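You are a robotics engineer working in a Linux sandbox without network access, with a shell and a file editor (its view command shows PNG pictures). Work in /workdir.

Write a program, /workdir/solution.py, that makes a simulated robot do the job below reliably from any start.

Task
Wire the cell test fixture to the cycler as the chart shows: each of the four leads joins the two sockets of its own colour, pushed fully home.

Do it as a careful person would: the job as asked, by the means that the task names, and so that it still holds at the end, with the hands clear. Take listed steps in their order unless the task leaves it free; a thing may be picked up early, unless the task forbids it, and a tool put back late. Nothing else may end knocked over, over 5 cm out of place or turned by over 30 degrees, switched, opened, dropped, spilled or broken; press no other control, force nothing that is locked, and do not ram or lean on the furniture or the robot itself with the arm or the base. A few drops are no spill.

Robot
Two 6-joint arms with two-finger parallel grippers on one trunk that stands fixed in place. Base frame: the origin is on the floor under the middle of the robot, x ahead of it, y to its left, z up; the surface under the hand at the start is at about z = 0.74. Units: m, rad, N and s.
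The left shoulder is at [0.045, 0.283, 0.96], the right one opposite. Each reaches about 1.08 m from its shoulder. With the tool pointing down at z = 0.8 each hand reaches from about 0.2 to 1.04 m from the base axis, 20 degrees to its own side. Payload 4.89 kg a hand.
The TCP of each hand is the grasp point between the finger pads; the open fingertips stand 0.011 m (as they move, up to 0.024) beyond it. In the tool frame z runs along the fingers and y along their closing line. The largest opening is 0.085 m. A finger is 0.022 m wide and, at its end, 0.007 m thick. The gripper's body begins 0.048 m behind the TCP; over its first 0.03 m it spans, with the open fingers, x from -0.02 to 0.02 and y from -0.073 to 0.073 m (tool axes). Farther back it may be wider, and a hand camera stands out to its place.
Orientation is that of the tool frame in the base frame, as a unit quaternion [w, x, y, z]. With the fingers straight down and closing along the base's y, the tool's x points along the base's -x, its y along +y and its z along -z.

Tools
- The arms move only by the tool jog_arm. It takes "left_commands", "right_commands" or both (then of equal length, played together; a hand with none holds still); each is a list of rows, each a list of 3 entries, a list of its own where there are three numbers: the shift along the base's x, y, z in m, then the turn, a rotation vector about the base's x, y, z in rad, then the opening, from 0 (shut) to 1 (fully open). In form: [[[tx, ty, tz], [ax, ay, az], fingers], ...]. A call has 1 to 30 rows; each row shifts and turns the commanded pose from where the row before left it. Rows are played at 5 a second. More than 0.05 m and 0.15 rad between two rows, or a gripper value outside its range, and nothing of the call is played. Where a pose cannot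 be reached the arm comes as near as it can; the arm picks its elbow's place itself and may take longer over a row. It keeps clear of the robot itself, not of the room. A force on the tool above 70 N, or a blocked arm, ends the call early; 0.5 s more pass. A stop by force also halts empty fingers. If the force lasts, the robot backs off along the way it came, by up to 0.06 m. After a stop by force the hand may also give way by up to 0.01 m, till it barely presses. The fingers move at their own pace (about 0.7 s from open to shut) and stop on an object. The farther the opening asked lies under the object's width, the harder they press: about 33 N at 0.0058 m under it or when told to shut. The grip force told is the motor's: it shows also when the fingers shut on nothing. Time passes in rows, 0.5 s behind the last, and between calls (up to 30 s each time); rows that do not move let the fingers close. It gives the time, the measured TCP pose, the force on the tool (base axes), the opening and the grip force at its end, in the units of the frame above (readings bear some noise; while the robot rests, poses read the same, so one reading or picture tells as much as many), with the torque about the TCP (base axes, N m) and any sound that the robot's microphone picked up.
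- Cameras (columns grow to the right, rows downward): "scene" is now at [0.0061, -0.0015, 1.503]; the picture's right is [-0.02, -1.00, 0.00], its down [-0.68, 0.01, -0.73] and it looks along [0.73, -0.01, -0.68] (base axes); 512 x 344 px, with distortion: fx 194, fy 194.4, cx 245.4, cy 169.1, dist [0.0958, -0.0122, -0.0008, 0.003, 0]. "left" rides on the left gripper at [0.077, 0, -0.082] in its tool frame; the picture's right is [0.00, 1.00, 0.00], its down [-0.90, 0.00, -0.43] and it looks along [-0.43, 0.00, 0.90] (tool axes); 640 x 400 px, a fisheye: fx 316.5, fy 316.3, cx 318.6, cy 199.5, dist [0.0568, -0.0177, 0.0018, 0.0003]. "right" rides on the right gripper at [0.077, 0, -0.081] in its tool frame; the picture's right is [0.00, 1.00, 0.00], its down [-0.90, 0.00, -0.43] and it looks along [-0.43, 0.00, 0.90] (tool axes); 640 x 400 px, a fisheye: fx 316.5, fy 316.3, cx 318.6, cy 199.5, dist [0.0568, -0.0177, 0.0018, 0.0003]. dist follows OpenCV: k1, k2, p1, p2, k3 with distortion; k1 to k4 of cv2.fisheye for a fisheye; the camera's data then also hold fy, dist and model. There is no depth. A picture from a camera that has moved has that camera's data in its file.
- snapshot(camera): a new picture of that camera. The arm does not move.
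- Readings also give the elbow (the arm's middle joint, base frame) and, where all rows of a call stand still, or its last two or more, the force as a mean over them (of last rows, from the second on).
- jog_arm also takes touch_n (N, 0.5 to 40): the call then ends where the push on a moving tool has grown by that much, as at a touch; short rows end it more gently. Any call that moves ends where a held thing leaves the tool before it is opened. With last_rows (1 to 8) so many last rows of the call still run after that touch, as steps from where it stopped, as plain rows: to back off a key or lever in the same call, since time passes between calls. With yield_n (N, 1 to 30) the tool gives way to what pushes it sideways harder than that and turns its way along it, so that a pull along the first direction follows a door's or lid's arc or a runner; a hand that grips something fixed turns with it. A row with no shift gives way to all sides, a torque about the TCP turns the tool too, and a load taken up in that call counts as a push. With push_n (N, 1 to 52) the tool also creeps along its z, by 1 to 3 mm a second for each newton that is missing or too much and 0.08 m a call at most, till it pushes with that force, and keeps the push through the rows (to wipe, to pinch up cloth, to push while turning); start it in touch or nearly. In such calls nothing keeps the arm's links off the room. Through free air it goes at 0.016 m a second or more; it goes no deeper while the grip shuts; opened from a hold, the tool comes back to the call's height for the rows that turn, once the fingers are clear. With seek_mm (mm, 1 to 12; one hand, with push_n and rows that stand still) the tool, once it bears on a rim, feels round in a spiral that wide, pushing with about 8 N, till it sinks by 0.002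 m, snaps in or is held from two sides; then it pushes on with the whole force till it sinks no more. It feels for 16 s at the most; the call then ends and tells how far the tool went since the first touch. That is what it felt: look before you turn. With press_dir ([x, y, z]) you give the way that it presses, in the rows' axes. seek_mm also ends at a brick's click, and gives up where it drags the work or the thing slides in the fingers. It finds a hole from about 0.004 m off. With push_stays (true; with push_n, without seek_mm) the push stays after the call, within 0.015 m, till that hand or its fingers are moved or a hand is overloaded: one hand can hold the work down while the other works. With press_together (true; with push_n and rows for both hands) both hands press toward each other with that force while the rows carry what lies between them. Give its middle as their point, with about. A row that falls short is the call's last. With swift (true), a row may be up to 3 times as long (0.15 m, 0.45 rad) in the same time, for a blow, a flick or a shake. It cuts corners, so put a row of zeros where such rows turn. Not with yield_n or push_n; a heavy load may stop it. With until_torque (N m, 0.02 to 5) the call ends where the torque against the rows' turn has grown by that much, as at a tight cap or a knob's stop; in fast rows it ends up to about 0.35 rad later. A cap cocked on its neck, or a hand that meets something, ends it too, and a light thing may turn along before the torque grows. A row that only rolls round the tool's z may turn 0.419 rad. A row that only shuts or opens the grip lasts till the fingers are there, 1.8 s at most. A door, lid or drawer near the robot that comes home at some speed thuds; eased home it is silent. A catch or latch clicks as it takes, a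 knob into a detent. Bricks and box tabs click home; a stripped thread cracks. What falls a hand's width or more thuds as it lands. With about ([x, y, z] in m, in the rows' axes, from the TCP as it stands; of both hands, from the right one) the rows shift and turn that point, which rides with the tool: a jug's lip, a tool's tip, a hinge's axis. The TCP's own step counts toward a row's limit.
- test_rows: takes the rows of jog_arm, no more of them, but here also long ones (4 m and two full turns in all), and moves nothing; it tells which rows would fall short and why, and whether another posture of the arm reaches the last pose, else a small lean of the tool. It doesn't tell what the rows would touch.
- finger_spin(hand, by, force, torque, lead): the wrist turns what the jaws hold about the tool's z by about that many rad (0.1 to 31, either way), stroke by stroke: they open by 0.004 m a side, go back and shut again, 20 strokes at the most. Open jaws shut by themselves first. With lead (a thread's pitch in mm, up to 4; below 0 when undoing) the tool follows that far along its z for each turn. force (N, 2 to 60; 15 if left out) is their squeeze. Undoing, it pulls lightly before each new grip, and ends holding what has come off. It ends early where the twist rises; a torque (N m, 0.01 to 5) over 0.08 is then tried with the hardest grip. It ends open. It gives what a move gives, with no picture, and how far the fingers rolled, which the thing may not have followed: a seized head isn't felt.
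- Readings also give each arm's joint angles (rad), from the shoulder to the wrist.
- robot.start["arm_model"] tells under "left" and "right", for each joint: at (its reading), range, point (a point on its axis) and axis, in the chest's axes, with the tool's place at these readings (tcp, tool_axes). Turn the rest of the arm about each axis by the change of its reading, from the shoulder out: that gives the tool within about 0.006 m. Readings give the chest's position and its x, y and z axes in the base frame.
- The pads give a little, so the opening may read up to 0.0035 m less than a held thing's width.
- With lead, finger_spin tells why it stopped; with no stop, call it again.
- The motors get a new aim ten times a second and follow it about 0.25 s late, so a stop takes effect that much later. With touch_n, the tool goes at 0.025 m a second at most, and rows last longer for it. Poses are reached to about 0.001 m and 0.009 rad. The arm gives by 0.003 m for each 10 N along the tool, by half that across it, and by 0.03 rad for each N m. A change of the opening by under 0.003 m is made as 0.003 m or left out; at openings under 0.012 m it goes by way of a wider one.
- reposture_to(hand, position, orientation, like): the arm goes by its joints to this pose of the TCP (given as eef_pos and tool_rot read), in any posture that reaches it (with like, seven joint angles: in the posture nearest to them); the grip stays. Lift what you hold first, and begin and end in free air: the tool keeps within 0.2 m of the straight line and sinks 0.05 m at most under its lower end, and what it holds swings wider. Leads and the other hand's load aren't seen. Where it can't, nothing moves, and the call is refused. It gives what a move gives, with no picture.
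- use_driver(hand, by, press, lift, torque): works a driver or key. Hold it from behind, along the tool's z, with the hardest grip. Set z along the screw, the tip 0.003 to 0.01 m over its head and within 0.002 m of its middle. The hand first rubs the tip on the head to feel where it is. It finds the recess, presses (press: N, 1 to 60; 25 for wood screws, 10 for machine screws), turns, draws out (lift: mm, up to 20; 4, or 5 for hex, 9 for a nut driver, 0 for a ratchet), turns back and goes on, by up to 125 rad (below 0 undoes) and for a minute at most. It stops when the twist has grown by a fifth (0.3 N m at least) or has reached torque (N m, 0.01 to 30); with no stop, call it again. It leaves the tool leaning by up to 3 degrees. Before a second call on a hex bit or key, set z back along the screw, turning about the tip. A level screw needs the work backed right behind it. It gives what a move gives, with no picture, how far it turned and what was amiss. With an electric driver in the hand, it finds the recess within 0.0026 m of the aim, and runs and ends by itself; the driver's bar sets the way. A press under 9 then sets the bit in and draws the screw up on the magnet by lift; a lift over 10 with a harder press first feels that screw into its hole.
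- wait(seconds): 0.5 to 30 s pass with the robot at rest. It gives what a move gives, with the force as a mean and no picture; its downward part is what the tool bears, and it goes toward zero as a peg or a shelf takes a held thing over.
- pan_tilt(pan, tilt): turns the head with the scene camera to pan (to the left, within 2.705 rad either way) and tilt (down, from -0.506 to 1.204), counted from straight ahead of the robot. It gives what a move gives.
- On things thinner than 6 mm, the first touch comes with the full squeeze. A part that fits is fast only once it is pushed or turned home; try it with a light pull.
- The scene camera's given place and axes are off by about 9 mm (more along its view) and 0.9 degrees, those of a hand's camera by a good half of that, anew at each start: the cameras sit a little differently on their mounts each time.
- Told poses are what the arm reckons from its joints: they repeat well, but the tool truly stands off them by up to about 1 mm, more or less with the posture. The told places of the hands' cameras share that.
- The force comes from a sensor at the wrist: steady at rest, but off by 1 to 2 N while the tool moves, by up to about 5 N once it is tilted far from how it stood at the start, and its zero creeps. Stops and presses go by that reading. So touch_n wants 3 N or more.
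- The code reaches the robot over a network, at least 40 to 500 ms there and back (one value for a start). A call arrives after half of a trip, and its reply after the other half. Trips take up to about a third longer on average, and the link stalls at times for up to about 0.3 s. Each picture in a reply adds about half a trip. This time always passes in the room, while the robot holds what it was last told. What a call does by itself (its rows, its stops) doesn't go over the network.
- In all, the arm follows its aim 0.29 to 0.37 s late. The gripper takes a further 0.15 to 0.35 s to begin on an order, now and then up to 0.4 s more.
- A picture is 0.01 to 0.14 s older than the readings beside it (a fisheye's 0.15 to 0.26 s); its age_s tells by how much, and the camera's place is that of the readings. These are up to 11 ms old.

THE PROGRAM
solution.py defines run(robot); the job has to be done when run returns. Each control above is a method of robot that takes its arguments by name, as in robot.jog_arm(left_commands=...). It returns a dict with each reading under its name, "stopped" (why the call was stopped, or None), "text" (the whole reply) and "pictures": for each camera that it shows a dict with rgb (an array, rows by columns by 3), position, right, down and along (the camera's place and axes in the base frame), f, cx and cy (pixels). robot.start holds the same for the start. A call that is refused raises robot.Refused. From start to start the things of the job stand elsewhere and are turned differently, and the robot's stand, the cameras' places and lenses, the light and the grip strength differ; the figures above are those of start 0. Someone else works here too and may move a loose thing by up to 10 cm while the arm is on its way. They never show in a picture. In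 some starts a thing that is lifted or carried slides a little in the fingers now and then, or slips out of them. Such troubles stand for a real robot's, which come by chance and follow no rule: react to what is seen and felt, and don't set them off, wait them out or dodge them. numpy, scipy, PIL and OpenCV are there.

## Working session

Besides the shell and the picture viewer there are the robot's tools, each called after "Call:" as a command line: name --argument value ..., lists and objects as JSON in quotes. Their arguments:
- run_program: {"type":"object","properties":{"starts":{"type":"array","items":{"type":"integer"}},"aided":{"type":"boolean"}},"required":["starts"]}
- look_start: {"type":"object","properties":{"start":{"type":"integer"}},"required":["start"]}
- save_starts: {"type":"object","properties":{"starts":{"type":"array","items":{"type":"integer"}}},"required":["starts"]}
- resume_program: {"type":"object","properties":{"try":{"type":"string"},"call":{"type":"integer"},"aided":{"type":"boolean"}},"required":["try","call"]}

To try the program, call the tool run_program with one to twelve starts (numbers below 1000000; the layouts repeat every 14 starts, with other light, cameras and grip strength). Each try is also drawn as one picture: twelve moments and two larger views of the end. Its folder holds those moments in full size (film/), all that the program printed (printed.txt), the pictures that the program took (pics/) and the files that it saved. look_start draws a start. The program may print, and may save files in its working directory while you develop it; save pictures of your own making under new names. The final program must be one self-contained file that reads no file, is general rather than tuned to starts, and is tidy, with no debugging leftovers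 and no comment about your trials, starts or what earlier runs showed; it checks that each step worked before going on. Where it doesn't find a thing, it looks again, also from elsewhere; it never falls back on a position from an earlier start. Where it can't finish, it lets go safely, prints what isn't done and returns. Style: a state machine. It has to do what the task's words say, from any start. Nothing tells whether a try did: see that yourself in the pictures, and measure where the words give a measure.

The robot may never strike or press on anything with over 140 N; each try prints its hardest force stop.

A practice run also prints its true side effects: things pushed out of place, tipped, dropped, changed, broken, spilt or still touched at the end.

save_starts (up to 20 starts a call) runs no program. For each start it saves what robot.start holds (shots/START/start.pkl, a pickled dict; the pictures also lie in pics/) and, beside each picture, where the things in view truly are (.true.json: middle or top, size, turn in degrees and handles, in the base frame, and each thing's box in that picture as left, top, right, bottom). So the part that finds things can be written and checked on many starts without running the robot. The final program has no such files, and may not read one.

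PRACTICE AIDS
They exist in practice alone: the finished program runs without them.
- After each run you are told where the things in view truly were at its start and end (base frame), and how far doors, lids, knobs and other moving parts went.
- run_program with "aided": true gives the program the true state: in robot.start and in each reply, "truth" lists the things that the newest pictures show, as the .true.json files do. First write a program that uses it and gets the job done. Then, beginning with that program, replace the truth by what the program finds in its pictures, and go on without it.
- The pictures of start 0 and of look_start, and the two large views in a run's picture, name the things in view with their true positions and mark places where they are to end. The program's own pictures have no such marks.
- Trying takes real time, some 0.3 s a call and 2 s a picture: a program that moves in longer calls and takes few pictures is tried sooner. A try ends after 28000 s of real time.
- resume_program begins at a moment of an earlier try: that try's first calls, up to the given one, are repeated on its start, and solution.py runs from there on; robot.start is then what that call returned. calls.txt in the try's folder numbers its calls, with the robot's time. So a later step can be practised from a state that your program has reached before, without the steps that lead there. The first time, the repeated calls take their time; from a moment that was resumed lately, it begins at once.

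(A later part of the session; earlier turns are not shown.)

```bash
cd /workdir; cat dev/p3_held.py dev/p4_motion.py
```

```text
# ---------------------------------------------------------------- the plug in the fingers

FINGER_TIP, FINGER_HALF, FINGER_END = 0.0243, 0.011, 0.007
GRIP_ALONG, GRIP_TILT = -0.0075, np.radians(11)


def attitude(yaw, tilt, lean=0.0):
    """Tool axes with the fingers down, tilted so that they point toward yaw, and leant sideways."""
    return turn(yaw * UP) @ turn([lean, 0.0, 0.0]) @ turn([0.0, -tilt, 0.0]) @ np.diag([-1.0, 1.0, -1.0])


class Pose:
    def __init__(self, position, axes):
        self.position, self.axes = np.array(position, float), axes

    def shifted(self, shift):
        return Pose(self.position + shift, self.axes)

    def at_height(self, z):
        return Pose([self.position[0], self.position[1], z], self.axes)

    def place(self, points):
        return self.position + np.asarray(points) @ self.axes.T

    def turn_to(self, other):
        return Rotation.from_matrix(other.axes @ self.axes.T).as_rotvec()

    @property
    def yaw(self):
        return np.arctan2(-self.axes[1, 0], -self.axes[0, 0])


class Grip:
    """How a plug sits in the hand: its middle in tool axes, and the tool's tilt when the plug is level."""

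    def __init__(self, middle, tilt):
        self.middle, self.tilt = np.array(middle, float), tilt

    def plug_pose(self, tool):
        return Pose(tool.place(self.middle), tool.axes @ attitude(0.0, self.tilt).T)

    def tip(self, tool):
        return self.plug_pose(tool).place([PIN_TIP, 0.0, 0.0])

    def tool_pose(self, tip, yaw):
        """The tool's pose that holds the plug level, pointing toward yaw, with its tip at a place."""
        axes = attitude(yaw, self.tilt)
        return Pose(tip - PIN_TIP * heading(yaw) - axes @ self.middle, axes)

    def is_firm(self):
        """Whether the plug sits well enough in the fingers to be pushed home."""
        along, _, depth = self.middle - USUAL_GRIP.middle
        return abs(along) < 0.008 and -0.007 < depth < 0.0075 and abs(self.tilt - GRIP_TILT) < np.radians(22)


USUAL_GRIP = Grip([GRIP_ALONG, 0.0, 0.022], GRIP_TILT)


def hull(pixels):
    return pixels[cv2.convexHull(pixels.astype(np.float32), returnPoints=False)[:, 0]]


def hull_edges(corners):
    """Start points, spans and outward normals of a convex outline."""
    spans = np.roll(corners, -1, axis=0) - corners
    normals = np.c_[spans[:, 1], -spans[:, 0]] / (np.linalg.norm(spans, axis=1)[:, None] + 1e-9)
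    return corners, spans, normals * np.sign(((corners - corners.mean(0)) * normals).sum(1))[:, None]


def outside(pixels, corners):
    """Signed distance of pixels from a convex outline."""
    starts, _, normals = hull_edges(corners)
    return ((pixels[:, None] - starts) * normals).sum(-1).max(1)


def mark_fingers(view, tool, gap):
    """Notes where the hand's own black fingers appear in its picture, so that they are not taken for plugs."""
    for side in (-1, 1):
        corners = itertools.product((-FINGER_HALF, FINGER_HALF), (side * gap / 2, side * (gap / 2 + 0.03)), (FINGER_TIP, -0.03))
        view.fingers.append(hull(view.project(tool.place(list(corners)))))
        view.maps["black"][outline(view.rgb.shape[:2], view.fingers[-1]) > 0] = 0.0
    return view


def lookalikes(view, colour, panel):
    """The outlines of what could be mistaken for a plug before its socket: the socket's disc, and for black the fingers."""
    disc = hull(view.project(panel.circle(panel.socket(colour), DISC_RADIUS)))
    return [disc] + (view.fingers if colour == "black" else [])


def plug_edges(view, colour, plug, hidden):
    """Points of the picture on the edge of a plug, searched across the outline that its pose predicts."""
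    body, relief, rear, front, cord, pin = [hull(view.project(plug.place(part))) for part in (BODY, RELIEF, RIBBED_END, FRONT_END, CORD, PIN)]
    pixels, normals = [], []
    for own, other in ((rear, relief), (front, relief), (relief, body)):
        for start, span, normal in zip(*hull_edges(own)):
            count = max(1, int(np.linalg.norm(span)))
            points = start + (np.arange(count)[:, None] + 0.5) / count * span
            probes = points + 2.5 * normal
            free = (outside(points, other) > 0.3) & (outside(points, body) > -0.4) \
                & np.all([outside(probes, part) > 0.8 for part in [other, cord, pin] + hidden], axis=0)
            pixels += list(points[free])
            normals += [normal] * int(free.sum())
    if not pixels:
        return np.zeros((0, 2))
    pixels, normals = np.array(pixels), np.array(normals)
    offsets = np.arange(-3.0, 3.01, 0.25)
    lines = (pixels[:, None] + offsets[:, None] * normals[:, None]).astype(np.float32)
    profiles = cv2.remap(view.rgb, lines, None, cv2.INTER_LINEAR)
    own_colour = cv2.remap(view.maps[colour], lines, None, cv2.INTER_LINEAR)
    inner, outer = profiles[:, :3].mean(1), profiles[:, -3:].mean(1)
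    contrast = inner - outer
    share = ((profiles - outer[:, None]) * contrast[:, None]).sum(-1) / ((contrast ** 2).sum(-1)[:, None] + 1e-6)
    found = offsets[0] - 0.125 + 0.25 * np.clip(share, 0.0, 1.0).sum(1)
    good = (np.linalg.norm(contrast, axis=1) > 25) & (own_colour[:, :3].mean(1) > 0.5)
    return (pixels + found[:, None] * normals)[good]


def outline_misfit(view, plug, edges):
    parts = [hull(view.project(plug.place(part))) for part in (BODY, RIBBED_END, RELIEF)]
    return np.min([outside(edges, part) for part in parts], axis=0)


class Window:
    """The part of a picture round a plug, for comparing guessed outlines with what is seen.

    Thick patches of the plug's colour speak for an outline, mat or panel within it strongly against, cords hardly at all.
    """

    def __init__(self, view, colour, plug, hidden):
        self.view = view
        self.corner = np.maximum(np.round(view.project(plug.position)) - [40, 110], 0).astype(int)
        column, row = self.corner
        maps = {name: image[row:row + 220, column:column + 81] for name, image in view.maps.items()}
        self.seen, self.covered = maps[colour], np.max([maps[other] for other in COLOURS if other != colour], axis=0)
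        cord = 2 * int(0.0026 * view.focal[0] / np.linalg.norm(plug.position - view.position)) + 1
        solid = cv2.morphologyEx(self.seen, cv2.MORPH_OPEN, cv2.getStructuringElement(cv2.MORPH_ELLIPSE, (cord, cord)))
        self.visible = np.ones_like(solid)
        for part in hidden:
            self.visible[cv2.dilate(outline(solid.shape, part - self.corner), np.ones((3, 3), np.uint8)) > 0] = 0
        self.weights = self.visible * (solid - (1 - self.seen) * (0.5 + 4.0 * np.maximum(maps["mat"], 0.5 * maps["grey"])))

    def mask(self, plug):
        parts = [self.view.project(plug.place(part)) - self.corner for part in (BODY, RELIEF)]
        return outline(self.weights.shape, parts[0]) | outline(self.weights.shape, parts[1])

    def score(self, plug):
        mask = self.mask(plug)
        rim = cv2.dilate(mask, np.ones((7, 7), np.uint8)) - mask
        return float((self.weights * mask).sum() - (np.maximum(self.weights, 0) * rim).sum())

    def is_filled(self, plug):
        """Whether the plug's colour fills an outline, as far as no other cord covers it."""
        mask = self.visible * self.mask(plug)
        return (self.seen * mask).sum() > max(0.7 * (mask * (1 - self.covered)).sum(), 0.3 * mask.sum(), 1.0)


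def fit_outline(view, colour, place, start, spread, hidden):
    """Tunes the parameters of a plug's pose to the edges seen, within their spread round zero; None if too few are seen."""
    x = np.array(start, float)
    for _ in range(3):
        edges = plug_edges(view, colour, place(x), hidden)
        if len(edges) < 15:
            return None

        def misfit(x):
            errors = outline_misfit(view, place(x), edges)
            return np.r_[errors / (1 + 4 * errors ** 2) ** 0.25 * np.sqrt(15 / len(edges)), x / spread]

        x = least_squares(misfit, x, x_scale=spread).x
    return x


def fit_grip(view, colour, tool, guess, hidden):
    """Measures how the plug sits in the fingers; None if no plug of that colour is seen there."""
    window = Window(view, colour, guess.plug_pose(tool), hidden)
    sight = guess.middle - tool.axes.T @ (view.position - tool.position)
    sight = np.array([sight[0], 0.0, sight[2]]) / np.hypot(sight[0], sight[2])
    directions = np.array([[sight[2], 0.0, -sight[0]], [0.0, 1.0, 0.0], sight])

    def grip(x):
        return Grip(guess.middle + x[:3] @ directions, guess.tilt + x[3])

    def place(x):
        return grip(x).plug_pose(tool)

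    sideways = max(np.arange(-0.0012, 0.0013, 0.0004), key=lambda y: window.score(place(np.array([0.0, y, 0.0, 0.0]))))
    trials = [np.array([shift, sideways, farther, pitch]) for shift in np.arange(-0.018, 0.0121, 0.00075)
              for farther in {0.0, -0.006, 0.006, round(-shift, 3), round(shift, 3)} for pitch in np.radians(np.arange(-30, 31, 3))]
    start = max(trials, key=lambda x: window.score(place(x)) - 300 * abs(x[3]) - 12000 * min(abs(x[2]), abs(x[2] + x[0]) + 0.001))
    x = fit_outline(view, colour, place, start, np.array([0.01, 0.002, 0.006, 0.2]), hidden)
    if x is not None and abs(x[2]) < 0.004 and abs(x[3]) < 0.1:
        # Distance and pitch are hard to tell apart from behind, so small changes in them are not trusted.
        x = fit_outline(view, colour, place, x, np.array([0.01, 0.002, 0.0006, 0.035]), hidden)
    return grip(x) if x is not None and window.is_filled(place(x)) else None


def cord_at_pin(view, colour, plug):
    """Whether another lead's cord lies by the pin of a held plug, where it would be pinched against the socket."""
    along, across = np.meshgrid(np.linspace(BODY_FRONT, PIN_TIP + 0.008, 20), np.linspace(-0.006, 0.006, 13))
    points = plug.place(np.stack([along, across, np.zeros_like(along)], -1))
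    return any(view.sample(view.maps[other], points).mean() > 0.09 for other in COLOURS if other != colour)


def find_hole(view, panel, colour):
    """The middle of a socket's hole on its panel: a dark spot in a bright ring on the disc. None if not seen."""
    step, reach, size = 0.0002, 0.004, 0.006
    points, _, _ = plane_grid(panel.socket(colour), panel.across, UP, reach + size, step)
    patch = view.sample(view.rgb, points)
    _, a, b = plane_grid(np.zeros(3), panel.across, UP, size, step)
    radius = np.hypot(a, b)
    zones = [(radius > low) & (radius < high) for low, high in ((-1.0, 0.0017), (0.0024, 0.0034), (0.0043, size))]
    spot, ring, disc = [cv2.filter2D(patch, -1, (zone / zone.sum()).astype(np.float32)) for zone in zones]
    dull = {"red": 1, "yellow": 2, "blue": 0, "black": 1}[colour]
    score = ring[..., dull] - disc[..., dull] + ring.mean(-1) - spot.mean(-1)
    inner = slice(round(size / step), -round(size / step))
    _, best, _, (column, row) = cv2.minMaxLoc(score[inner, inner])
    return points[inner, inner][row, column] if best > 25 else None


def standing_out(view, panel, colour, hidden):
    """How far a plug in its socket stands out from home; None if no plug is seen there."""
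    def place(x):
        middle = panel.socket(colour) - (BODY_FRONT + x[0]) * panel.inward + x[1] * panel.across
        return Pose(middle, turn(panel.yaw * UP))

    window = Window(view, colour, place([0.0, 0.0]), hidden)
    start = max(itertools.product(np.arange(-0.003, 0.018, 0.0005), np.arange(-0.002, 0.0021, 0.0005)),
                key=lambda x: window.score(place(x)))
    if not window.is_filled(place(start)):
        return None
    x = fit_outline(view, colour, place, start, np.array([0.05, 0.005]), hidden)
    return start[0] if x is None else x[0]


# ---------------------------------------------------------------- the arms

MAX_GAP = 0.085
WIDE, AJAR, SHUT = MAX_GAP, 0.028, 0.0
CAMERA_AT, CAMERA_ALONG = np.array([0.0769, 0.0, -0.0815]), np.array([-0.43, 0.0, 0.903])

# The hand with its fingers ajar, as slices in tool axes: (z, x from, x to, half width in y).
HAND_SLICES = ((0.0243, -0.011, 0.011, 0.021), (0.017, -0.011, 0.011, 0.028), (0.002, -0.011, 0.011, 0.028),
               (-0.012, -0.015, 0.015, 0.028), (-0.022, -0.016, 0.016, 0.047), (-0.035, -0.02, 0.02, 0.053),
               (-0.048, -0.02, 0.02, 0.06), (-0.063, -0.02, 0.02, 0.069), (-0.08, -0.02, 0.02, 0.069),
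               (-0.095, -0.04, 0.04, 0.042), (-0.083, -0.058, -0.02, 0.02), (-0.082, 0.06, 0.09, 0.017),
               (-0.1, 0.04, 0.1, 0.017))
HAND_POINTS = np.array([[x, y, z] for z, first, last, half in HAND_SLICES
                        for x in np.linspace(first, last, 4) for y in np.linspace(-half, half, 9)])


def looking_at(target, yaw, tilt, distance):
    """The tool's pose that puts a target in the middle of the hand's picture."""
    axes = attitude(yaw, tilt)
    return Pose(target - axes @ (CAMERA_AT + distance * CAMERA_ALONG), axes)


class Arm:
    """One arm with its gripper and camera."""

    def __init__(self, robot, hand):
        self.robot, self.hand = robot, hand
        self.reading = robot.start
        self.opening = WIDE
        self.mount = np.zeros(6)
        self.parked = False
        # The camera's told place and the arm's reading differ by a steady shift; pictures follow the reading.
        self.camera_shift = self.pose.place(CAMERA_AT) - robot.start["pictures"][hand]["position"]
        model = robot.start["arm_model"][hand]
        points, axes = np.array(model["point"]), np.array(model["axis"])
        lateral = axes[1]
        self.base = points[0] + np.array(robot.start["chest position"])
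        self.offset = (points[6] - points[0]) @ lateral
        self.links = sum(np.linalg.norm(np.cross(points[b] - points[a], lateral)) for a, b in ((1, 3), (3, 4)))
        self.wrist, self.flange = abs((points[6] - points[5]) @ axes[5]), abs((model["tcp"] - points[5]) @ axes[6])

    @property
    def pose(self):
        w, x, y, z = self.reading[f"{self.hand}_tool_rot"]
        return Pose(self.reading[f"{self.hand}_eef_pos"], Rotation.from_quat([x, y, z, w]).as_matrix())

    @property
    def gap(self):
        return self.reading[f"{self.hand}_finger_gap"]

    @property
    def force(self):
        return np.array(self.reading[f"{self.hand}_force"])

    @property
    def torque(self):
        return np.array(self.reading[f"{self.hand}_torque"])

    def spare_reach(self, pose):
        """How much farther the arm could stretch at a pose; negative if it is out of reach."""
        wrist = pose.position - self.flange * pose.axes[:, 2] - self.base
        swing = np.arctan2(wrist[1], wrist[0]) - np.arcsin(self.offset / np.hypot(wrist[0], wrist[1]))
        if abs(wrap(pose.yaw - swing)) > 2.8:
            return -1.0
        lateral = heading(swing + np.pi / 2)
        link = np.cross(pose.axes[:, 2], lateral)
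        return self.links - np.linalg.norm(np.cross(wrist - self.wrist * link / np.linalg.norm(link), lateral))

    def reaches(self, pose):
        return self.spare_reach(pose) > 0.012

    def jog(self, rows, **options):
        """Plays rows; whether they ran to their end."""
        self.parked = False
        for first in range(0, len(rows), 30):
            self.reading = self.robot.jog_arm(**{f"{self.hand}_commands": rows[first:first + 30]}, **options)
            if self.reading["stopped"]:
                return False
        return True

    def rows(self, shift=np.zeros(3), rotation=np.zeros(3), step=0.04):
        count = max(1, int(np.ceil(max(np.linalg.norm(shift) / step, np.linalg.norm(rotation) / 0.12))))
        return [[(shift / count).tolist(), (rotation / count).tolist(), self.opening / MAX_GAP]] * count

    def move(self, *poses, step=0.04, **options):
        """Goes straight from pose to pose and settles; whether it came to the last one."""
        rows, here = [], self.pose
        for pose in poses:
            legs = [pose]
            yaws = [wrap(end.yaw + 0.4 * SIDE[self.hand]) for end in (here, pose)]
            if abs(yaws[1] - yaws[0]) > 2.5:
                legs.insert(0, Pose((here.position + pose.position) / 2, turn((yaws[1] - yaws[0]) / 2 * UP) @ here.axes))
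            for leg in legs:
                rows += self.rows(leg.position - here.position, here.turn_to(leg), step)
                here = leg
        return self.jog(rows + self.rows(), **options) and np.linalg.norm(self.pose.position - here.position) < 0.008

    def travel(self, pose, height):
        """Goes to a pose, crossing the bench no lower than a height."""
        here = self.pose
        way = [here.at_height(height)] if here.position[2] < height - 0.005 else []
        way += [pose.at_height(height)] if pose.position[2] < height - 0.005 else []
        return self.move(*way, pose)

    def set_fingers(self, opening):
        self.opening = opening
        self.jog(self.rows())

    def look(self):
        picture = self.robot.snapshot(camera=self.hand)["pictures"][self.hand]
        view = View({**picture, "position": picture["position"] + self.camera_shift}, self.mount)
        return mark_fingers(view, self.pose, self.gap)


# ---------------------------------------------------------------- planning

HOVER = 0.065
CLEAN = 0.02


class Grasp:
    """A way to take a plug; it is direct if the plug can then go straight into a socket."""

    def __init__(self, plug, bench_z, along=GRIP_ALONG, twist=0.0, tilt=GRIP_TILT, lean=0.0):
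        self.plug, self.along, self.twist, self.tilt, self.lean = plug, along, twist, tilt, lean
        axes = attitude(plug.yaw + twist, tilt, lean)
        half = AJAR / 2 + FINGER_END
        drop = FINGER_HALF * abs(axes[2, 0]) + half * abs(axes[2, 1]) - FINGER_TIP * axes[2, 2]
        z = bench_z + drop + 0.001
        point = plug.point(along)
        self.pose = Pose(point + axes[:, 2] * (z - point[2]) / axes[2, 2], axes)
        self.direct = abs(twist) < 1.0 and lean == 0.0 and along == GRIP_ALONG
        self.cost = (0.0 if self.direct else 4.0) + 2.5 * abs(np.sin(twist)) + (abs(twist) > 1.0) \
            + 3.0 * abs(tilt - GRIP_TILT) + 6.0 * abs(lean) + 60.0 * abs(along - GRIP_ALONG)
        self.cluttered, self.landing, self.retreat = False, self.pose, 0.0

    def slid(self, distance):
        """The grasp's pose, moved along the plug toward its pin."""
        return self.pose.shifted(distance * heading(self.plug.yaw))

    @property
    def grip(self):
        point = self.pose.axes.T @ (self.plug.point(self.along) - self.pose.position)
        return Grip(point - self.along * attitude(0.0, self.tilt)[0], self.tilt)


def clutter(view, plug, along):
    """The share of the mat that is covered where the fingers close on a plug."""
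    points, a, b = plane_grid(plug.point(along) - 0.003 * UP, heading(plug.yaw), heading(plug.yaw + np.pi / 2), 0.021, 0.001)
    own = np.vstack([BODY, RELIEF]) @ turn(plug.yaw * UP).T + plug.middle
    clear_of_plug = outside(view.project(points).reshape(-1, 2), hull(view.project(own))).reshape(a.shape) > 1.5
    zone = (abs(a) <= FINGER_HALF + 0.001) & (abs(b) > BODY_HALF + 0.002) & clear_of_plug
    return float((view.sample(view.maps["mat"], points)[zone] < 0.5).mean())


def plan_grasp(bench, arm, view, plug, others, tries):
    """The cheapest grasp of a plug that this arm reaches and that keeps clear of everything, or None.

    Where a cord crosses the plug, the fingers land on free mat ahead or behind and comb the cord away;
    a cord over the pin is shed by drawing the plug back before it is lifted. Each further try lands elsewhere.
    """
    def has_room(pose):
        if not (arm.reaches(pose) and arm.reaches(pose.shifted(HOVER * UP))):
            return False
        points = pose.place(HAND_POINTS)
        loose = [segment_gap(points, other.point(RELIEF_END), other.point(BODY_FRONT)).min() for other in others]
        return bench.fixed_gap(points) > 0.004 and min(loose, default=1.0) > 0.008

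    twists = np.radians([0, 10, -10, 20, -20, 30, -30])
    clutters = {along: clutter(view, plug, along) for along in (GRIP_ALONG, -0.019, 0.004)}
    grasps = [Grasp(plug, bench.z, along, twist, tilt, lean) for along in clutters
              for twist in np.r_[twists, wrap(twists + np.pi)] for tilt in (GRIP_TILT, np.radians(6), np.radians(18))
              for lean in np.radians([0] if clutters[along] > CLEAN else [0, 8, -8, 16, -16])]
    grasp = next((grasp for grasp in sorted(grasps, key=lambda grasp: grasp.cost) if has_room(grasp.pose)), None)
    if grasp is None:
        return None
    slide = 0.0
    grasp.cluttered = clutters[grasp.along] > CLEAN
    if grasp.cluttered:
        slides = [0.0] + [slide for slide in np.arange(-0.04, 0.061, 0.01) if abs(slide) > 0.005 and has_room(grasp.slid(slide))]
        slides.sort(key=lambda slide: clutter(view, plug, grasp.along + slide) + max(0.6 * slide, -1.5 * slide))
        slide = slides[2 * tries % len(slides)]
        grasp.landing = grasp.slid(slide)
        grasp.cost += 3.0 + 22.0 * clutters[grasp.along]
    if (slide < 0 or clutter(view, plug, 0.018) > CLEAN) and has_room(grasp.slid(-0.035)) \
            and bench.housing_gap(plug.point(RELIEF_END - 0.05)) > 0:
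        grasp.retreat = 0.035
    return grasp


def plan_resting_place(bench, view, grasp, carrier, taker, lasting):
    """The tool's pose that lays a plug on free mat, where the taker can grasp it directly; None if there is none.

    A plug that is to wait there while others are seated goes where it will not be crowded.
    """
    plug = grasp.plug
    free = np.maximum(view.maps["mat"], 0.7 * view.maps[plug.colour])
    best, best_cost = None, np.inf
    for back, side in itertools.product(np.arange(0.075, 0.2, 0.015), np.arange(-0.24, 0.241, 0.015)):
        place = np.array([bench.middle[0] - back, bench.middle[1] + side, plug.middle[2]])
        crowding = 100.0 * bench.crowding(place) if lasting else 0.0
        for yaw in {plug.yaw + grasp.twist - np.pi * (abs(grasp.twist) > 1.0), *np.radians([-75, -40, 0, 40, 75])}:
            swing = wrap(yaw - plug.yaw - grasp.twist + np.pi * (abs(grasp.twist) > 1.0))
            cost = 10.0 * np.linalg.norm(place - plug.middle) + 0.4 * abs(swing) + crowding
            if cost > best_cost or np.linalg.norm(place - plug.middle) < 0.035:
                continue
            rotation = turn(swing * UP)
            pose = Pose(place + rotation @ (grasp.pose.position - plug.middle), rotation @ grasp.pose.axes)
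            again = Grasp(Plug(plug.colour, place, yaw, 1.0), bench.z).pose
            if min(carrier.spare_reach(pose), taker.spare_reach(again)) < 0.03:
                continue
            if min(bench.fixed_gap(end.place(HAND_POINTS)) for end in (pose, again)) < 0.015:
                continue
            points, a, b = plane_grid(place, heading(yaw), heading(yaw + np.pi / 2), 0.046, 0.002)
            covered = 1.0 - view.sample(free, points)
            cost += 30.0 * (covered[np.maximum(abs(a), abs(b)) < 0.035].mean() + covered[(a > 0) & (abs(b) < 0.009)].mean())
            if cost < best_cost:
                best, best_cost = pose, cost
    return best


def find_pinches(bench, view, colour):
    """Places where a cord lies on the mat with room for the fingers, each as (place, direction, clutter near it)."""
    step = 0.001
    centre = np.array([bench.middle[0] - 0.17, bench.middle[1], bench.z + CORD_RADIUS])
    points = plane_grid(centre, heading(0), heading(np.pi / 2), 0.42, step)[0][:, 270:-270]
    rgb, mat = view.sample(view.rgb, points), view.sample(view.maps["mat"], points)
    tints = (LEAD_RGB - MAT_RGB) / np.linalg.norm(LEAD_RGB - MAT_RGB, axis=1)[:, None]
    offsets, _, _ = plane_grid(np.zeros(3), heading(0), heading(np.pi / 2), 0.036, step)
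    yaws, scores, clutters, strongest = np.radians(np.arange(0, 180, 12)), [], [], 0.0
    for yaw in yaws:
        a, b = abs(offsets @ heading(yaw)), abs(offsets @ heading(yaw + np.pi / 2))
        zones = (a < 0.013) & (b < 0.0015), (a < 0.013) & (b > 0.006) & (b < 0.022), (a < 0.02) & (b > 0.008) & (b < 0.03)
        cord, sides, around = [(zone / zone.sum()).astype(np.float32) for zone in zones]
        contrast = cv2.filter2D(rgb, -1, cord - sides) @ tints.T
        room = cv2.filter2D(mat, -1, sides, borderType=cv2.BORDER_CONSTANT) > 0.95
        scores.append(contrast.max(-1) * (contrast.argmax(-1) == COLOURS.index(colour)) * room)
        clutters.append(1.0 - cv2.filter2D(mat, -1, around))
        strongest = np.maximum(strongest, contrast.max(-1))
    best, which = np.max(scores, axis=0), np.argmax(scores, axis=0)
    good = (best > 50) & (best == cv2.dilate(best, np.ones((5, 5), np.uint8))) & (bench.depth(points) > 0.05)
    good &= best > 0.85 * cv2.dilate(strongest, np.ones((15, 15), np.uint8))
    for hand in set(HANDS) - set(bench.open_sockets(colour)):
        good &= np.linalg.norm(points - bench.panels[hand].socket(colour), axis=-1) > 0.13
    return [(points[row, column], yaws[which[row, column]], clutters[which[row, column]][row, column])
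            for row, column in np.argwhere(good)]


def pinch_pose(bench, place, yaw):
    return Pose([place[0], place[1], bench.z + FINGER_TIP + 0.001], attitude(yaw, 0.0))


def outermost_pinch(bench, view, colour):
    """The tool's pose that pinches a cord as near to the bench's edge as it can; None if that cord is not seen."""
    pinches = find_pinches(bench, view, colour)
    if not pinches:
        return None
    place, yaw, _ = max(pinches, key=lambda pinch: bench.depth(pinch[0]))
    return pinch_pose(bench, place, wrap(2 * yaw) / 2)


def plan_tug(bench, arms, view, colour, source, earlier):
    """How to drag a lead by its cord, so that its plug comes from the source to lie on free mat.

    Returns (arm, pose of the pinch, pose at the drag's end), or None. Places pinched earlier are shunned.
    """
    def pinch_cost(pinch):
        place, yaw, near = pinch
        distance, aside = np.linalg.norm(place - source), abs((place - source) @ heading(yaw + np.pi / 2))
        repeats = sum(np.linalg.norm(place - other) < 0.025 for other in earlier)
        return 10.0 * distance + 20.0 * aside + 40.0 * near + 2.0 * repeats + 100.0 * (distance < 0.045)

    free = np.maximum(view.maps["mat"], view.maps[colour])
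    goals = [np.array([bench.middle[0] - back, bench.middle[1] + side, source[2]])
             for back in np.arange(0.11, 0.21, 0.015) for side in np.arange(-0.28, 0.281, 0.02)]
    covers = [1.0 - view.sample(free, plane_grid(goal, heading(0), heading(np.pi / 2), 0.03, 0.002)[0]).mean() for goal in goals]
    for place, yaw, _ in sorted(find_pinches(bench, view, colour), key=pinch_cost):
        pull = (place - source) / np.linalg.norm(place - source)
        costs = [10.0 * np.linalg.norm(goal - source) + 15.0 * np.linalg.norm(np.cross(goal - source, pull))
                 + 20.0 * cover + 40.0 * bench.crowding(goal) + 100.0 * ((goal - source) @ pull < 0.05)
                 for goal, cover in zip(goals, covers)]
        pinches = pinch_pose(bench, place, yaw), pinch_pose(bench, place, yaw + np.pi)
        for index in np.argsort(costs)[:20]:
            options = []
            for arm, pinch in itertools.product(arms, pinches):
                end = pinch.shifted(goals[index] - source)
                reach = min(arm.spare_reach(pose.shifted(rise * UP)) for pose in (pinch, end) for rise in (0.0, HOVER))
                if reach > 0.02 and min(bench.fixed_gap(pose.place(HAND_POINTS)) for pose in (pinch, end)) > 0.004:
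                    options.append((abs(pinch.yaw) - 5.0 * reach, arm, pinch, end))
            if options:
                return min(options, key=lambda option: option[0])[1:]
    return None
```

```bash
cd /workdir; cat -n dev/p5_job.py | sed -n 1,260p
```

```text
     1	
     2	
     3	# ---------------------------------------------------------------- the job
     4	
     5	PIN_LENGTH = PIN_TIP - BODY_FRONT
     6	STANDOFF = 0.025
     7	PUSH_FORCES = (22, 30, 30, 30, 30, 30, 34, 38)
     8	FREE_FORCE, FREE_MOMENT, ARM_GIVE = 2.5, 0.2, 0.00012
     9	STILL, PROUD = 0.0006, 0.00055
    10	MAX_PICKS, MAX_LOOKS, MAX_TUGS, MAX_AIMS, MAX_RAKES, MAX_RESEATS = 60, 3, 10, 6, 3, 12
    11	
    12	
    13	class Job:
    14	    """The state machine: each state is a method that returns the next one, or None at the end."""
    15	
    16	    def __init__(self, robot):
    17	        self.arms = {hand: Arm(robot, hand) for hand in HANDS}
    18	        self.arm = self.arms["right"]
    19	        self.bench = self.overview = None
    20	        self.colour = self.target = self.plug = None
    21	        self.grasp = self.grip = self.hole = self.unloaded = None
    22	        self.stuck = self.clearing = False
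    23	        self.standing = {}
    24	        self.picks = self.looks = self.aims = 0
    25	        self.failures, self.unseen, self.pinches = [], [], []
    26	        self.reseats, self.rakes, self.clearings, self.tugs = (collections.Counter() for _ in range(4))
    27	        self.unchecked, self.not_home = set(), set()
    28	
    29	    def run(self):
    30	        state = self.survey
    31	        while state:
    32	            state = state()
    33	
    34	    # -- helpers
    35	
    36	    @property
    37	    def panel(self):
    38	        return self.bench.panels[self.target]
    39	
    40	    def height(self, above):
    41	        return (self.bench.z if self.bench else BENCH_Z) + above
    42	
    43	    def travel(self, pose):
    44	        return self.arm.travel(pose, self.height(0.135))
    45	
    46	    def park(self, arm):
    47	        if not arm.parked:
    48	            arm.parked = arm.travel(Pose([0.47, 0.47 * SIDE[arm.hand], self.height(0.26)], attitude(0.0, 0.0)), self.height(0.135))
    49	
    50	    def use(self, hand):
    51	        """Gives the room over the bench to one arm."""
    52	        for arm in self.arms.values():
    53	            if arm.hand != hand:
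    54	                self.park(arm)
    55	        self.arm = self.arms[hand]
    56	
    57	    def other_hand(self):
    58	        return next(hand for hand in HANDS if hand != self.arm.hand)
    59	
    60	    def look_over(self, attempt):
    61	        """A picture of the whole bench; further attempts are made by the other hand, and from farther out."""
    62	        if attempt:
    63	            self.use(self.other_hand())
    64	        centre = self.bench.middle + [-0.09, SIDE[self.arm.hand] * (0.05 + 0.08 * attempt), -SOCKET_HEIGHT]
    65	        self.travel(looking_at(centre, 0.0, np.radians(5), 0.38))
    66	        self.arm.set_fingers(WIDE)
    67	        self.overview = self.arm.look()
    68	        return self.overview
    69	
    70	    def land(self, pose):
    71	        """Lowers the fingers till they touch; how far above the pose they did, or None if that was not the bench."""
    72	        arm = self.arm
    73	        arm.move(pose.shifted(HOVER * UP), pose.shifted(0.02 * UP), step=0.02)
    74	        arm.move(pose.shifted(-0.0035 * UP), step=0.003, touch_n=4)
    75	        offset = arm.pose.position - pose.position
    76	        return offset[2] if offset[2] < 0.005 and np.linalg.norm(offset[:2]) < 0.004 else None
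    77	
    78	    def pinch(self, pose):
    79	        """Takes a cord off the mat with the fingertips; whether they hold it."""
    80	        arm = self.arm
    81	        self.pinches.append(pose.place([0.0, 0.0, FINGER_TIP]))
    82	        self.unchecked = set(self.bench.seated)
    83	        arm.opening = AJAR
    84	        if not self.travel(pose.shifted(HOVER * UP)) or self.land(pose) is None:
    85	            return False
    86	        arm.jog(arm.rows(0.001 * UP))
    87	        arm.set_fingers(SHUT)
    88	        return arm.gap > 0.0007
    89	
    90	    def fail(self, reason):
    91	        """Notes a failed pick, so that the next choice prefers another plug or another way."""
    92	        print(f"{self.colour} plug: {reason}")
    93	        self.failures.append(self.grasp.plug)
    94	
    95	    def tries(self, plug):
    96	        return sum(other.colour == plug.colour and np.linalg.norm(other.middle - plug.middle) < 0.02 for other in self.failures)
    97	
    98	    def plan(self, arm, view, plug, plugs):
    99	        return plan_grasp(self.bench, arm, view, plug, [other for other in plugs if other is not plug], self.tries(plug))
   100	
   101	    def best_way(self, view, plug, plugs, clearing):
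   102	        """The cheapest way to deal with a plug, as (cost, hand, grasp); without a grasp it is drawn out by its cord."""
   103	        target, loose_lead = self.bench.socket_for(plug), len(self.bench.open_sockets(plug.colour)) == 2
   104	        ways = [(11.0 + 2.0 * self.tugs[plug.colour], None, None)]
   105	        for arm in self.arms.values():
   106	            grasp = self.plan(arm, view, plug, plugs)
   107	            if grasp is not None:
   108	                relay = not (grasp.direct and arm.hand == target) and not clearing
   109	                cost = grasp.cost + 4.0 * relay * (grasp.direct + loose_lead) + 5.0 * self.tries(plug)
   110	                ways.append((cost + 0.5 * (arm is not self.arm) - 3.0 * arm.spare_reach(grasp.pose), arm.hand, grasp))
   111	        return min(ways, key=lambda way: way[0])
   112	
   113	    def loose_plugs(self, view, centre, half):
   114	        return [plug for colour in COLOURS if self.bench.open_sockets(colour) for plug in self.bench.find_plugs(view, colour, centre, half)]
   115	
   116	    def holds_plug(self):
   117	        return 0.011 < self.arm.gap < 0.0148
   118	
   119	    def holds_plug_askew(self):
   120	        """Whether the fingers hold a plug by its corners, or together with a cord."""
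   121	        return 0.0148 <= self.arm.gap < 0.0215
   122	
   123	    def at_socket(self, grip, out):
   124	        """The tool's pose that holds a plug so far out from home."""
   125	        return grip.tool_pose(self.hole + (PIN_LENGTH - out) * self.panel.inward, self.panel.yaw)
   126	
   127	    def above_socket(self):
   128	        return self.at_socket(USUAL_GRIP, 0.004).shifted(0.025 * UP)
   129	
   130	    def carry_to(self, pose):
   131	        """Lifts the plug a little, keeps it off the panels and lowers it to a pose; gives up if the lead stays taut."""
   132	        arm, cruise = self.arm, self.height(0.095)
   133	        for _ in range(3):
   134	            lifted = arm.pose.at_height(cruise)
   135	            back = max(0.0, 0.075 - self.bench.depth(lifted.position))
   136	            way = [lifted] + ([lifted.shifted(-back * self.panel.inward)] if back > 0.005 else [])
   137	            if arm.move(*way, pose.at_height(cruise), pose, touch_n=9):
   138	                return True
   139	            if arm.gap < 0.002 or np.linalg.norm(arm.force) > 4.0:
   140	                break
   141	        return False
   142	
   143	    def forget_seat(self):
   144	        self.bench.seated.discard((self.target, self.colour))
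   145	        self.standing.pop((self.target, self.colour), None)
   146	
   147	    def depth_in(self):
   148	        """How deep the pin's tip is in the socket, by the arm's reading."""
   149	        return (self.grip.tip(self.arm.pose) - self.hole) @ self.panel.inward
   150	
   151	    def binding(self, pivot):
   152	        """The side force and the moment with which the socket tries to bring the pin into line."""
   153	        arm, inward = self.arm, self.panel.inward
   154	        force = arm.force - self.unloaded[0]
   155	        moment = arm.torque - self.unloaded[1] - np.cross(pivot - arm.pose.position, force)
   156	        return force - (force @ inward) * inward, moment - (moment @ inward) * inward
   157	
   158	    # -- states
   159	
   160	    def survey(self):
   161	        """Each hand finds its panel, and calibrates its camera on the sockets."""
   162	        panels = {}
   163	        for hand in HANDS:
   164	            self.use(hand)
   165	            for side, back in ((0.15, 0.0), (0.25, 0.08), (0.05, 0.08), (0.15, -0.06)):
   166	                self.travel(looking_at(np.array([0.87 - back, SIDE[hand] * side, self.height(SOCKET_HEIGHT)]), 0.0, np.radians(28), 0.42))
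   167	                rows = [panel for _, panel in find_panels(self.arm.look())]
   168	                if len(rows) < 2:
   169	                    continue
   170	                panel = max(rows, key=lambda row: SIDE[hand] * row.middle[1])
   171	                views = []
   172	                for yaw, tilt, distance in ((0, 30, 0.32), (-40, 25, 0.23), (0, 8, 0.23), (0, 33, 0.21), (40, 25, 0.23)):
   173	                    self.arm.move(looking_at(panel.middle, panel.yaw + np.radians(yaw), np.radians(tilt), distance))
   174	                    views.append(self.arm.look())
   175	                result = calibrate(views, panel)
   176	                if result:
   177	                    self.arm.mount, panels[hand] = result
   178	                    break
   179	            else:
   180	                print(f"The sockets on the {hand} were not found.")
   181	                return self.finish
   182	        self.bench = Bench(panels)
   183	        return self.choose
   184	
   185	    def choose(self):
   186	        """Looks over the bench and decides on the next plug, its socket and the hand that takes it.
   187	
   188	        Every lead gets one end seated, from the panels outward, before any is drawn across the bench. The second
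   189	        ends follow from the bench's edge inward, so that no swinging loop sweeps a loose plug over that edge;
   190	        one that would be hemmed in while it waits is moved away from the panel beforehand.
   191	        """
   192	        bench = self.bench
   193	        ends = {colour: len(bench.open_sockets(colour)) for colour in COLOURS if self.tugs[colour] < MAX_TUGS}
   194	        most = max(ends.values(), default=0)
   195	        if most == 0 or self.picks >= MAX_PICKS:
   196	            return self.inspect
   197	        view = self.look_over(self.looks)
   198	        plugs = self.loose_plugs(view, *bench.area)
   199	        due = [colour for colour in ends if ends[colour] == most]
   200	        self.unseen = [colour for colour in (self.unseen if self.looks else due) if all(plug.colour != colour for plug in plugs)]
   201	        if self.unseen:
   202	            self.colour, self.plug, self.looks = self.unseen[0], None, (self.looks + 1) % MAX_LOOKS
   203	            return self.choose if self.looks else self.tug
   204	        must_wait = most == 2 or any(bench.depth(plug.middle) > 0.17 for plug in plugs)
   205	        options = []
   206	        for plug in plugs:
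   207	            crowded = ends.get(plug.colour) == 1 and bench.crowding(plug.middle) > 0.03 and self.clearings[plug.colour] < 2
   208	            if crowded or plug.colour in due:
   209	                rank = -100.0 if crowded else (60.0 if most == 2 else -200.0) * bench.depth(plug.middle)
   210	                cost, hand, grasp = self.best_way(view, plug, plugs, crowded and must_wait)
   211	                options.append((rank + cost, plug, hand, grasp, crowded and must_wait))
   212	        _, self.plug, hand, self.grasp, self.clearing = min(options, key=lambda option: option[0])
   213	        self.colour, self.target, self.looks = self.plug.colour, bench.socket_for(self.plug), 0
   214	        self.clearings[self.colour] += self.clearing
   215	        if self.grasp is None:
   216	            return self.tug
   217	        self.picks += 1
   218	        self.use(hand)
   219	        return self.approach
   220	
   221	    def tug(self):
   222	        """Drags a lead by its cord, to free a plug that is buried or hemmed in."""
   223	        self.tugs[self.colour] += 1
   224	        view = self.overview if self.plug else self.look_over(0)
   225	        plugs = [self.plug] if self.plug else self.bench.guess_plugs(view, self.colour, *self.bench.area, 0.0052)
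   226	        if not plugs:
   227	            return self.haul
   228	        print(f"{self.colour} plug: it does not lie free, so it is drawn out by its cord")
   229	        plan = plan_tug(self.bench, self.arms.values(), view, self.colour, plugs[0].middle, self.pinches)
   230	        if plan is None:
   231	            self.use(self.other_hand())
   232	            return self.choose
   233	        arm, pinch, end = plan
   234	        self.use(arm.hand)
   235	        if self.pinch(pinch):
   236	            arm.move(arm.pose.shifted(0.025 * UP), end.shifted(0.025 * UP), end.shifted(0.012 * UP), step=0.01, touch_n=6)
   237	        arm.set_fingers(AJAR)
   238	        return self.choose
   239	
   240	    def haul(self):
   241	        """Draws in a lead whose plug is not on the bench, and holds it so that it cannot slide back over the edge."""
   242	        print(f"{self.colour} plug: it is not on the bench, so its lead is hauled in")
   243	        pinch = outermost_pinch(self.bench, self.overview, self.colour)
   244	        if pinch is None:
   245	            self.use(self.other_hand())
   246	            return self.choose
   247	        self.use("left" if pinch.position[1] < self.bench.middle[1] else "right")
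   248	        arm = self.arm
   249	        if not self.pinch(pinch):
   250	            arm.set_fingers(AJAR)
   251	            return self.choose
   252	        inward, side = self.bench.depth(pinch.position) - 0.09, SIDE[arm.hand]
   253	        end = Pose(pinch.position + [inward, 0.18 * side, 0.0], attitude(1.4 * side, -0.65))
   254	        arm.move(arm.pose.shifted(0.045 * UP), end.shifted(0.045 * UP), end.shifted(0.012 * UP), step=0.01, touch_n=6)
   255	        return self.hoist
   256	
   257	    def hoist(self):
   258	        """The other hand takes that lead over at the edge, lifts its hanging end and lays it on the bench."""
   259	        holder, self.arm = self.arm, self.arms[self.other_hand()]
   260	        arm, side = self.arm, SIDE[self.arm.hand]
```

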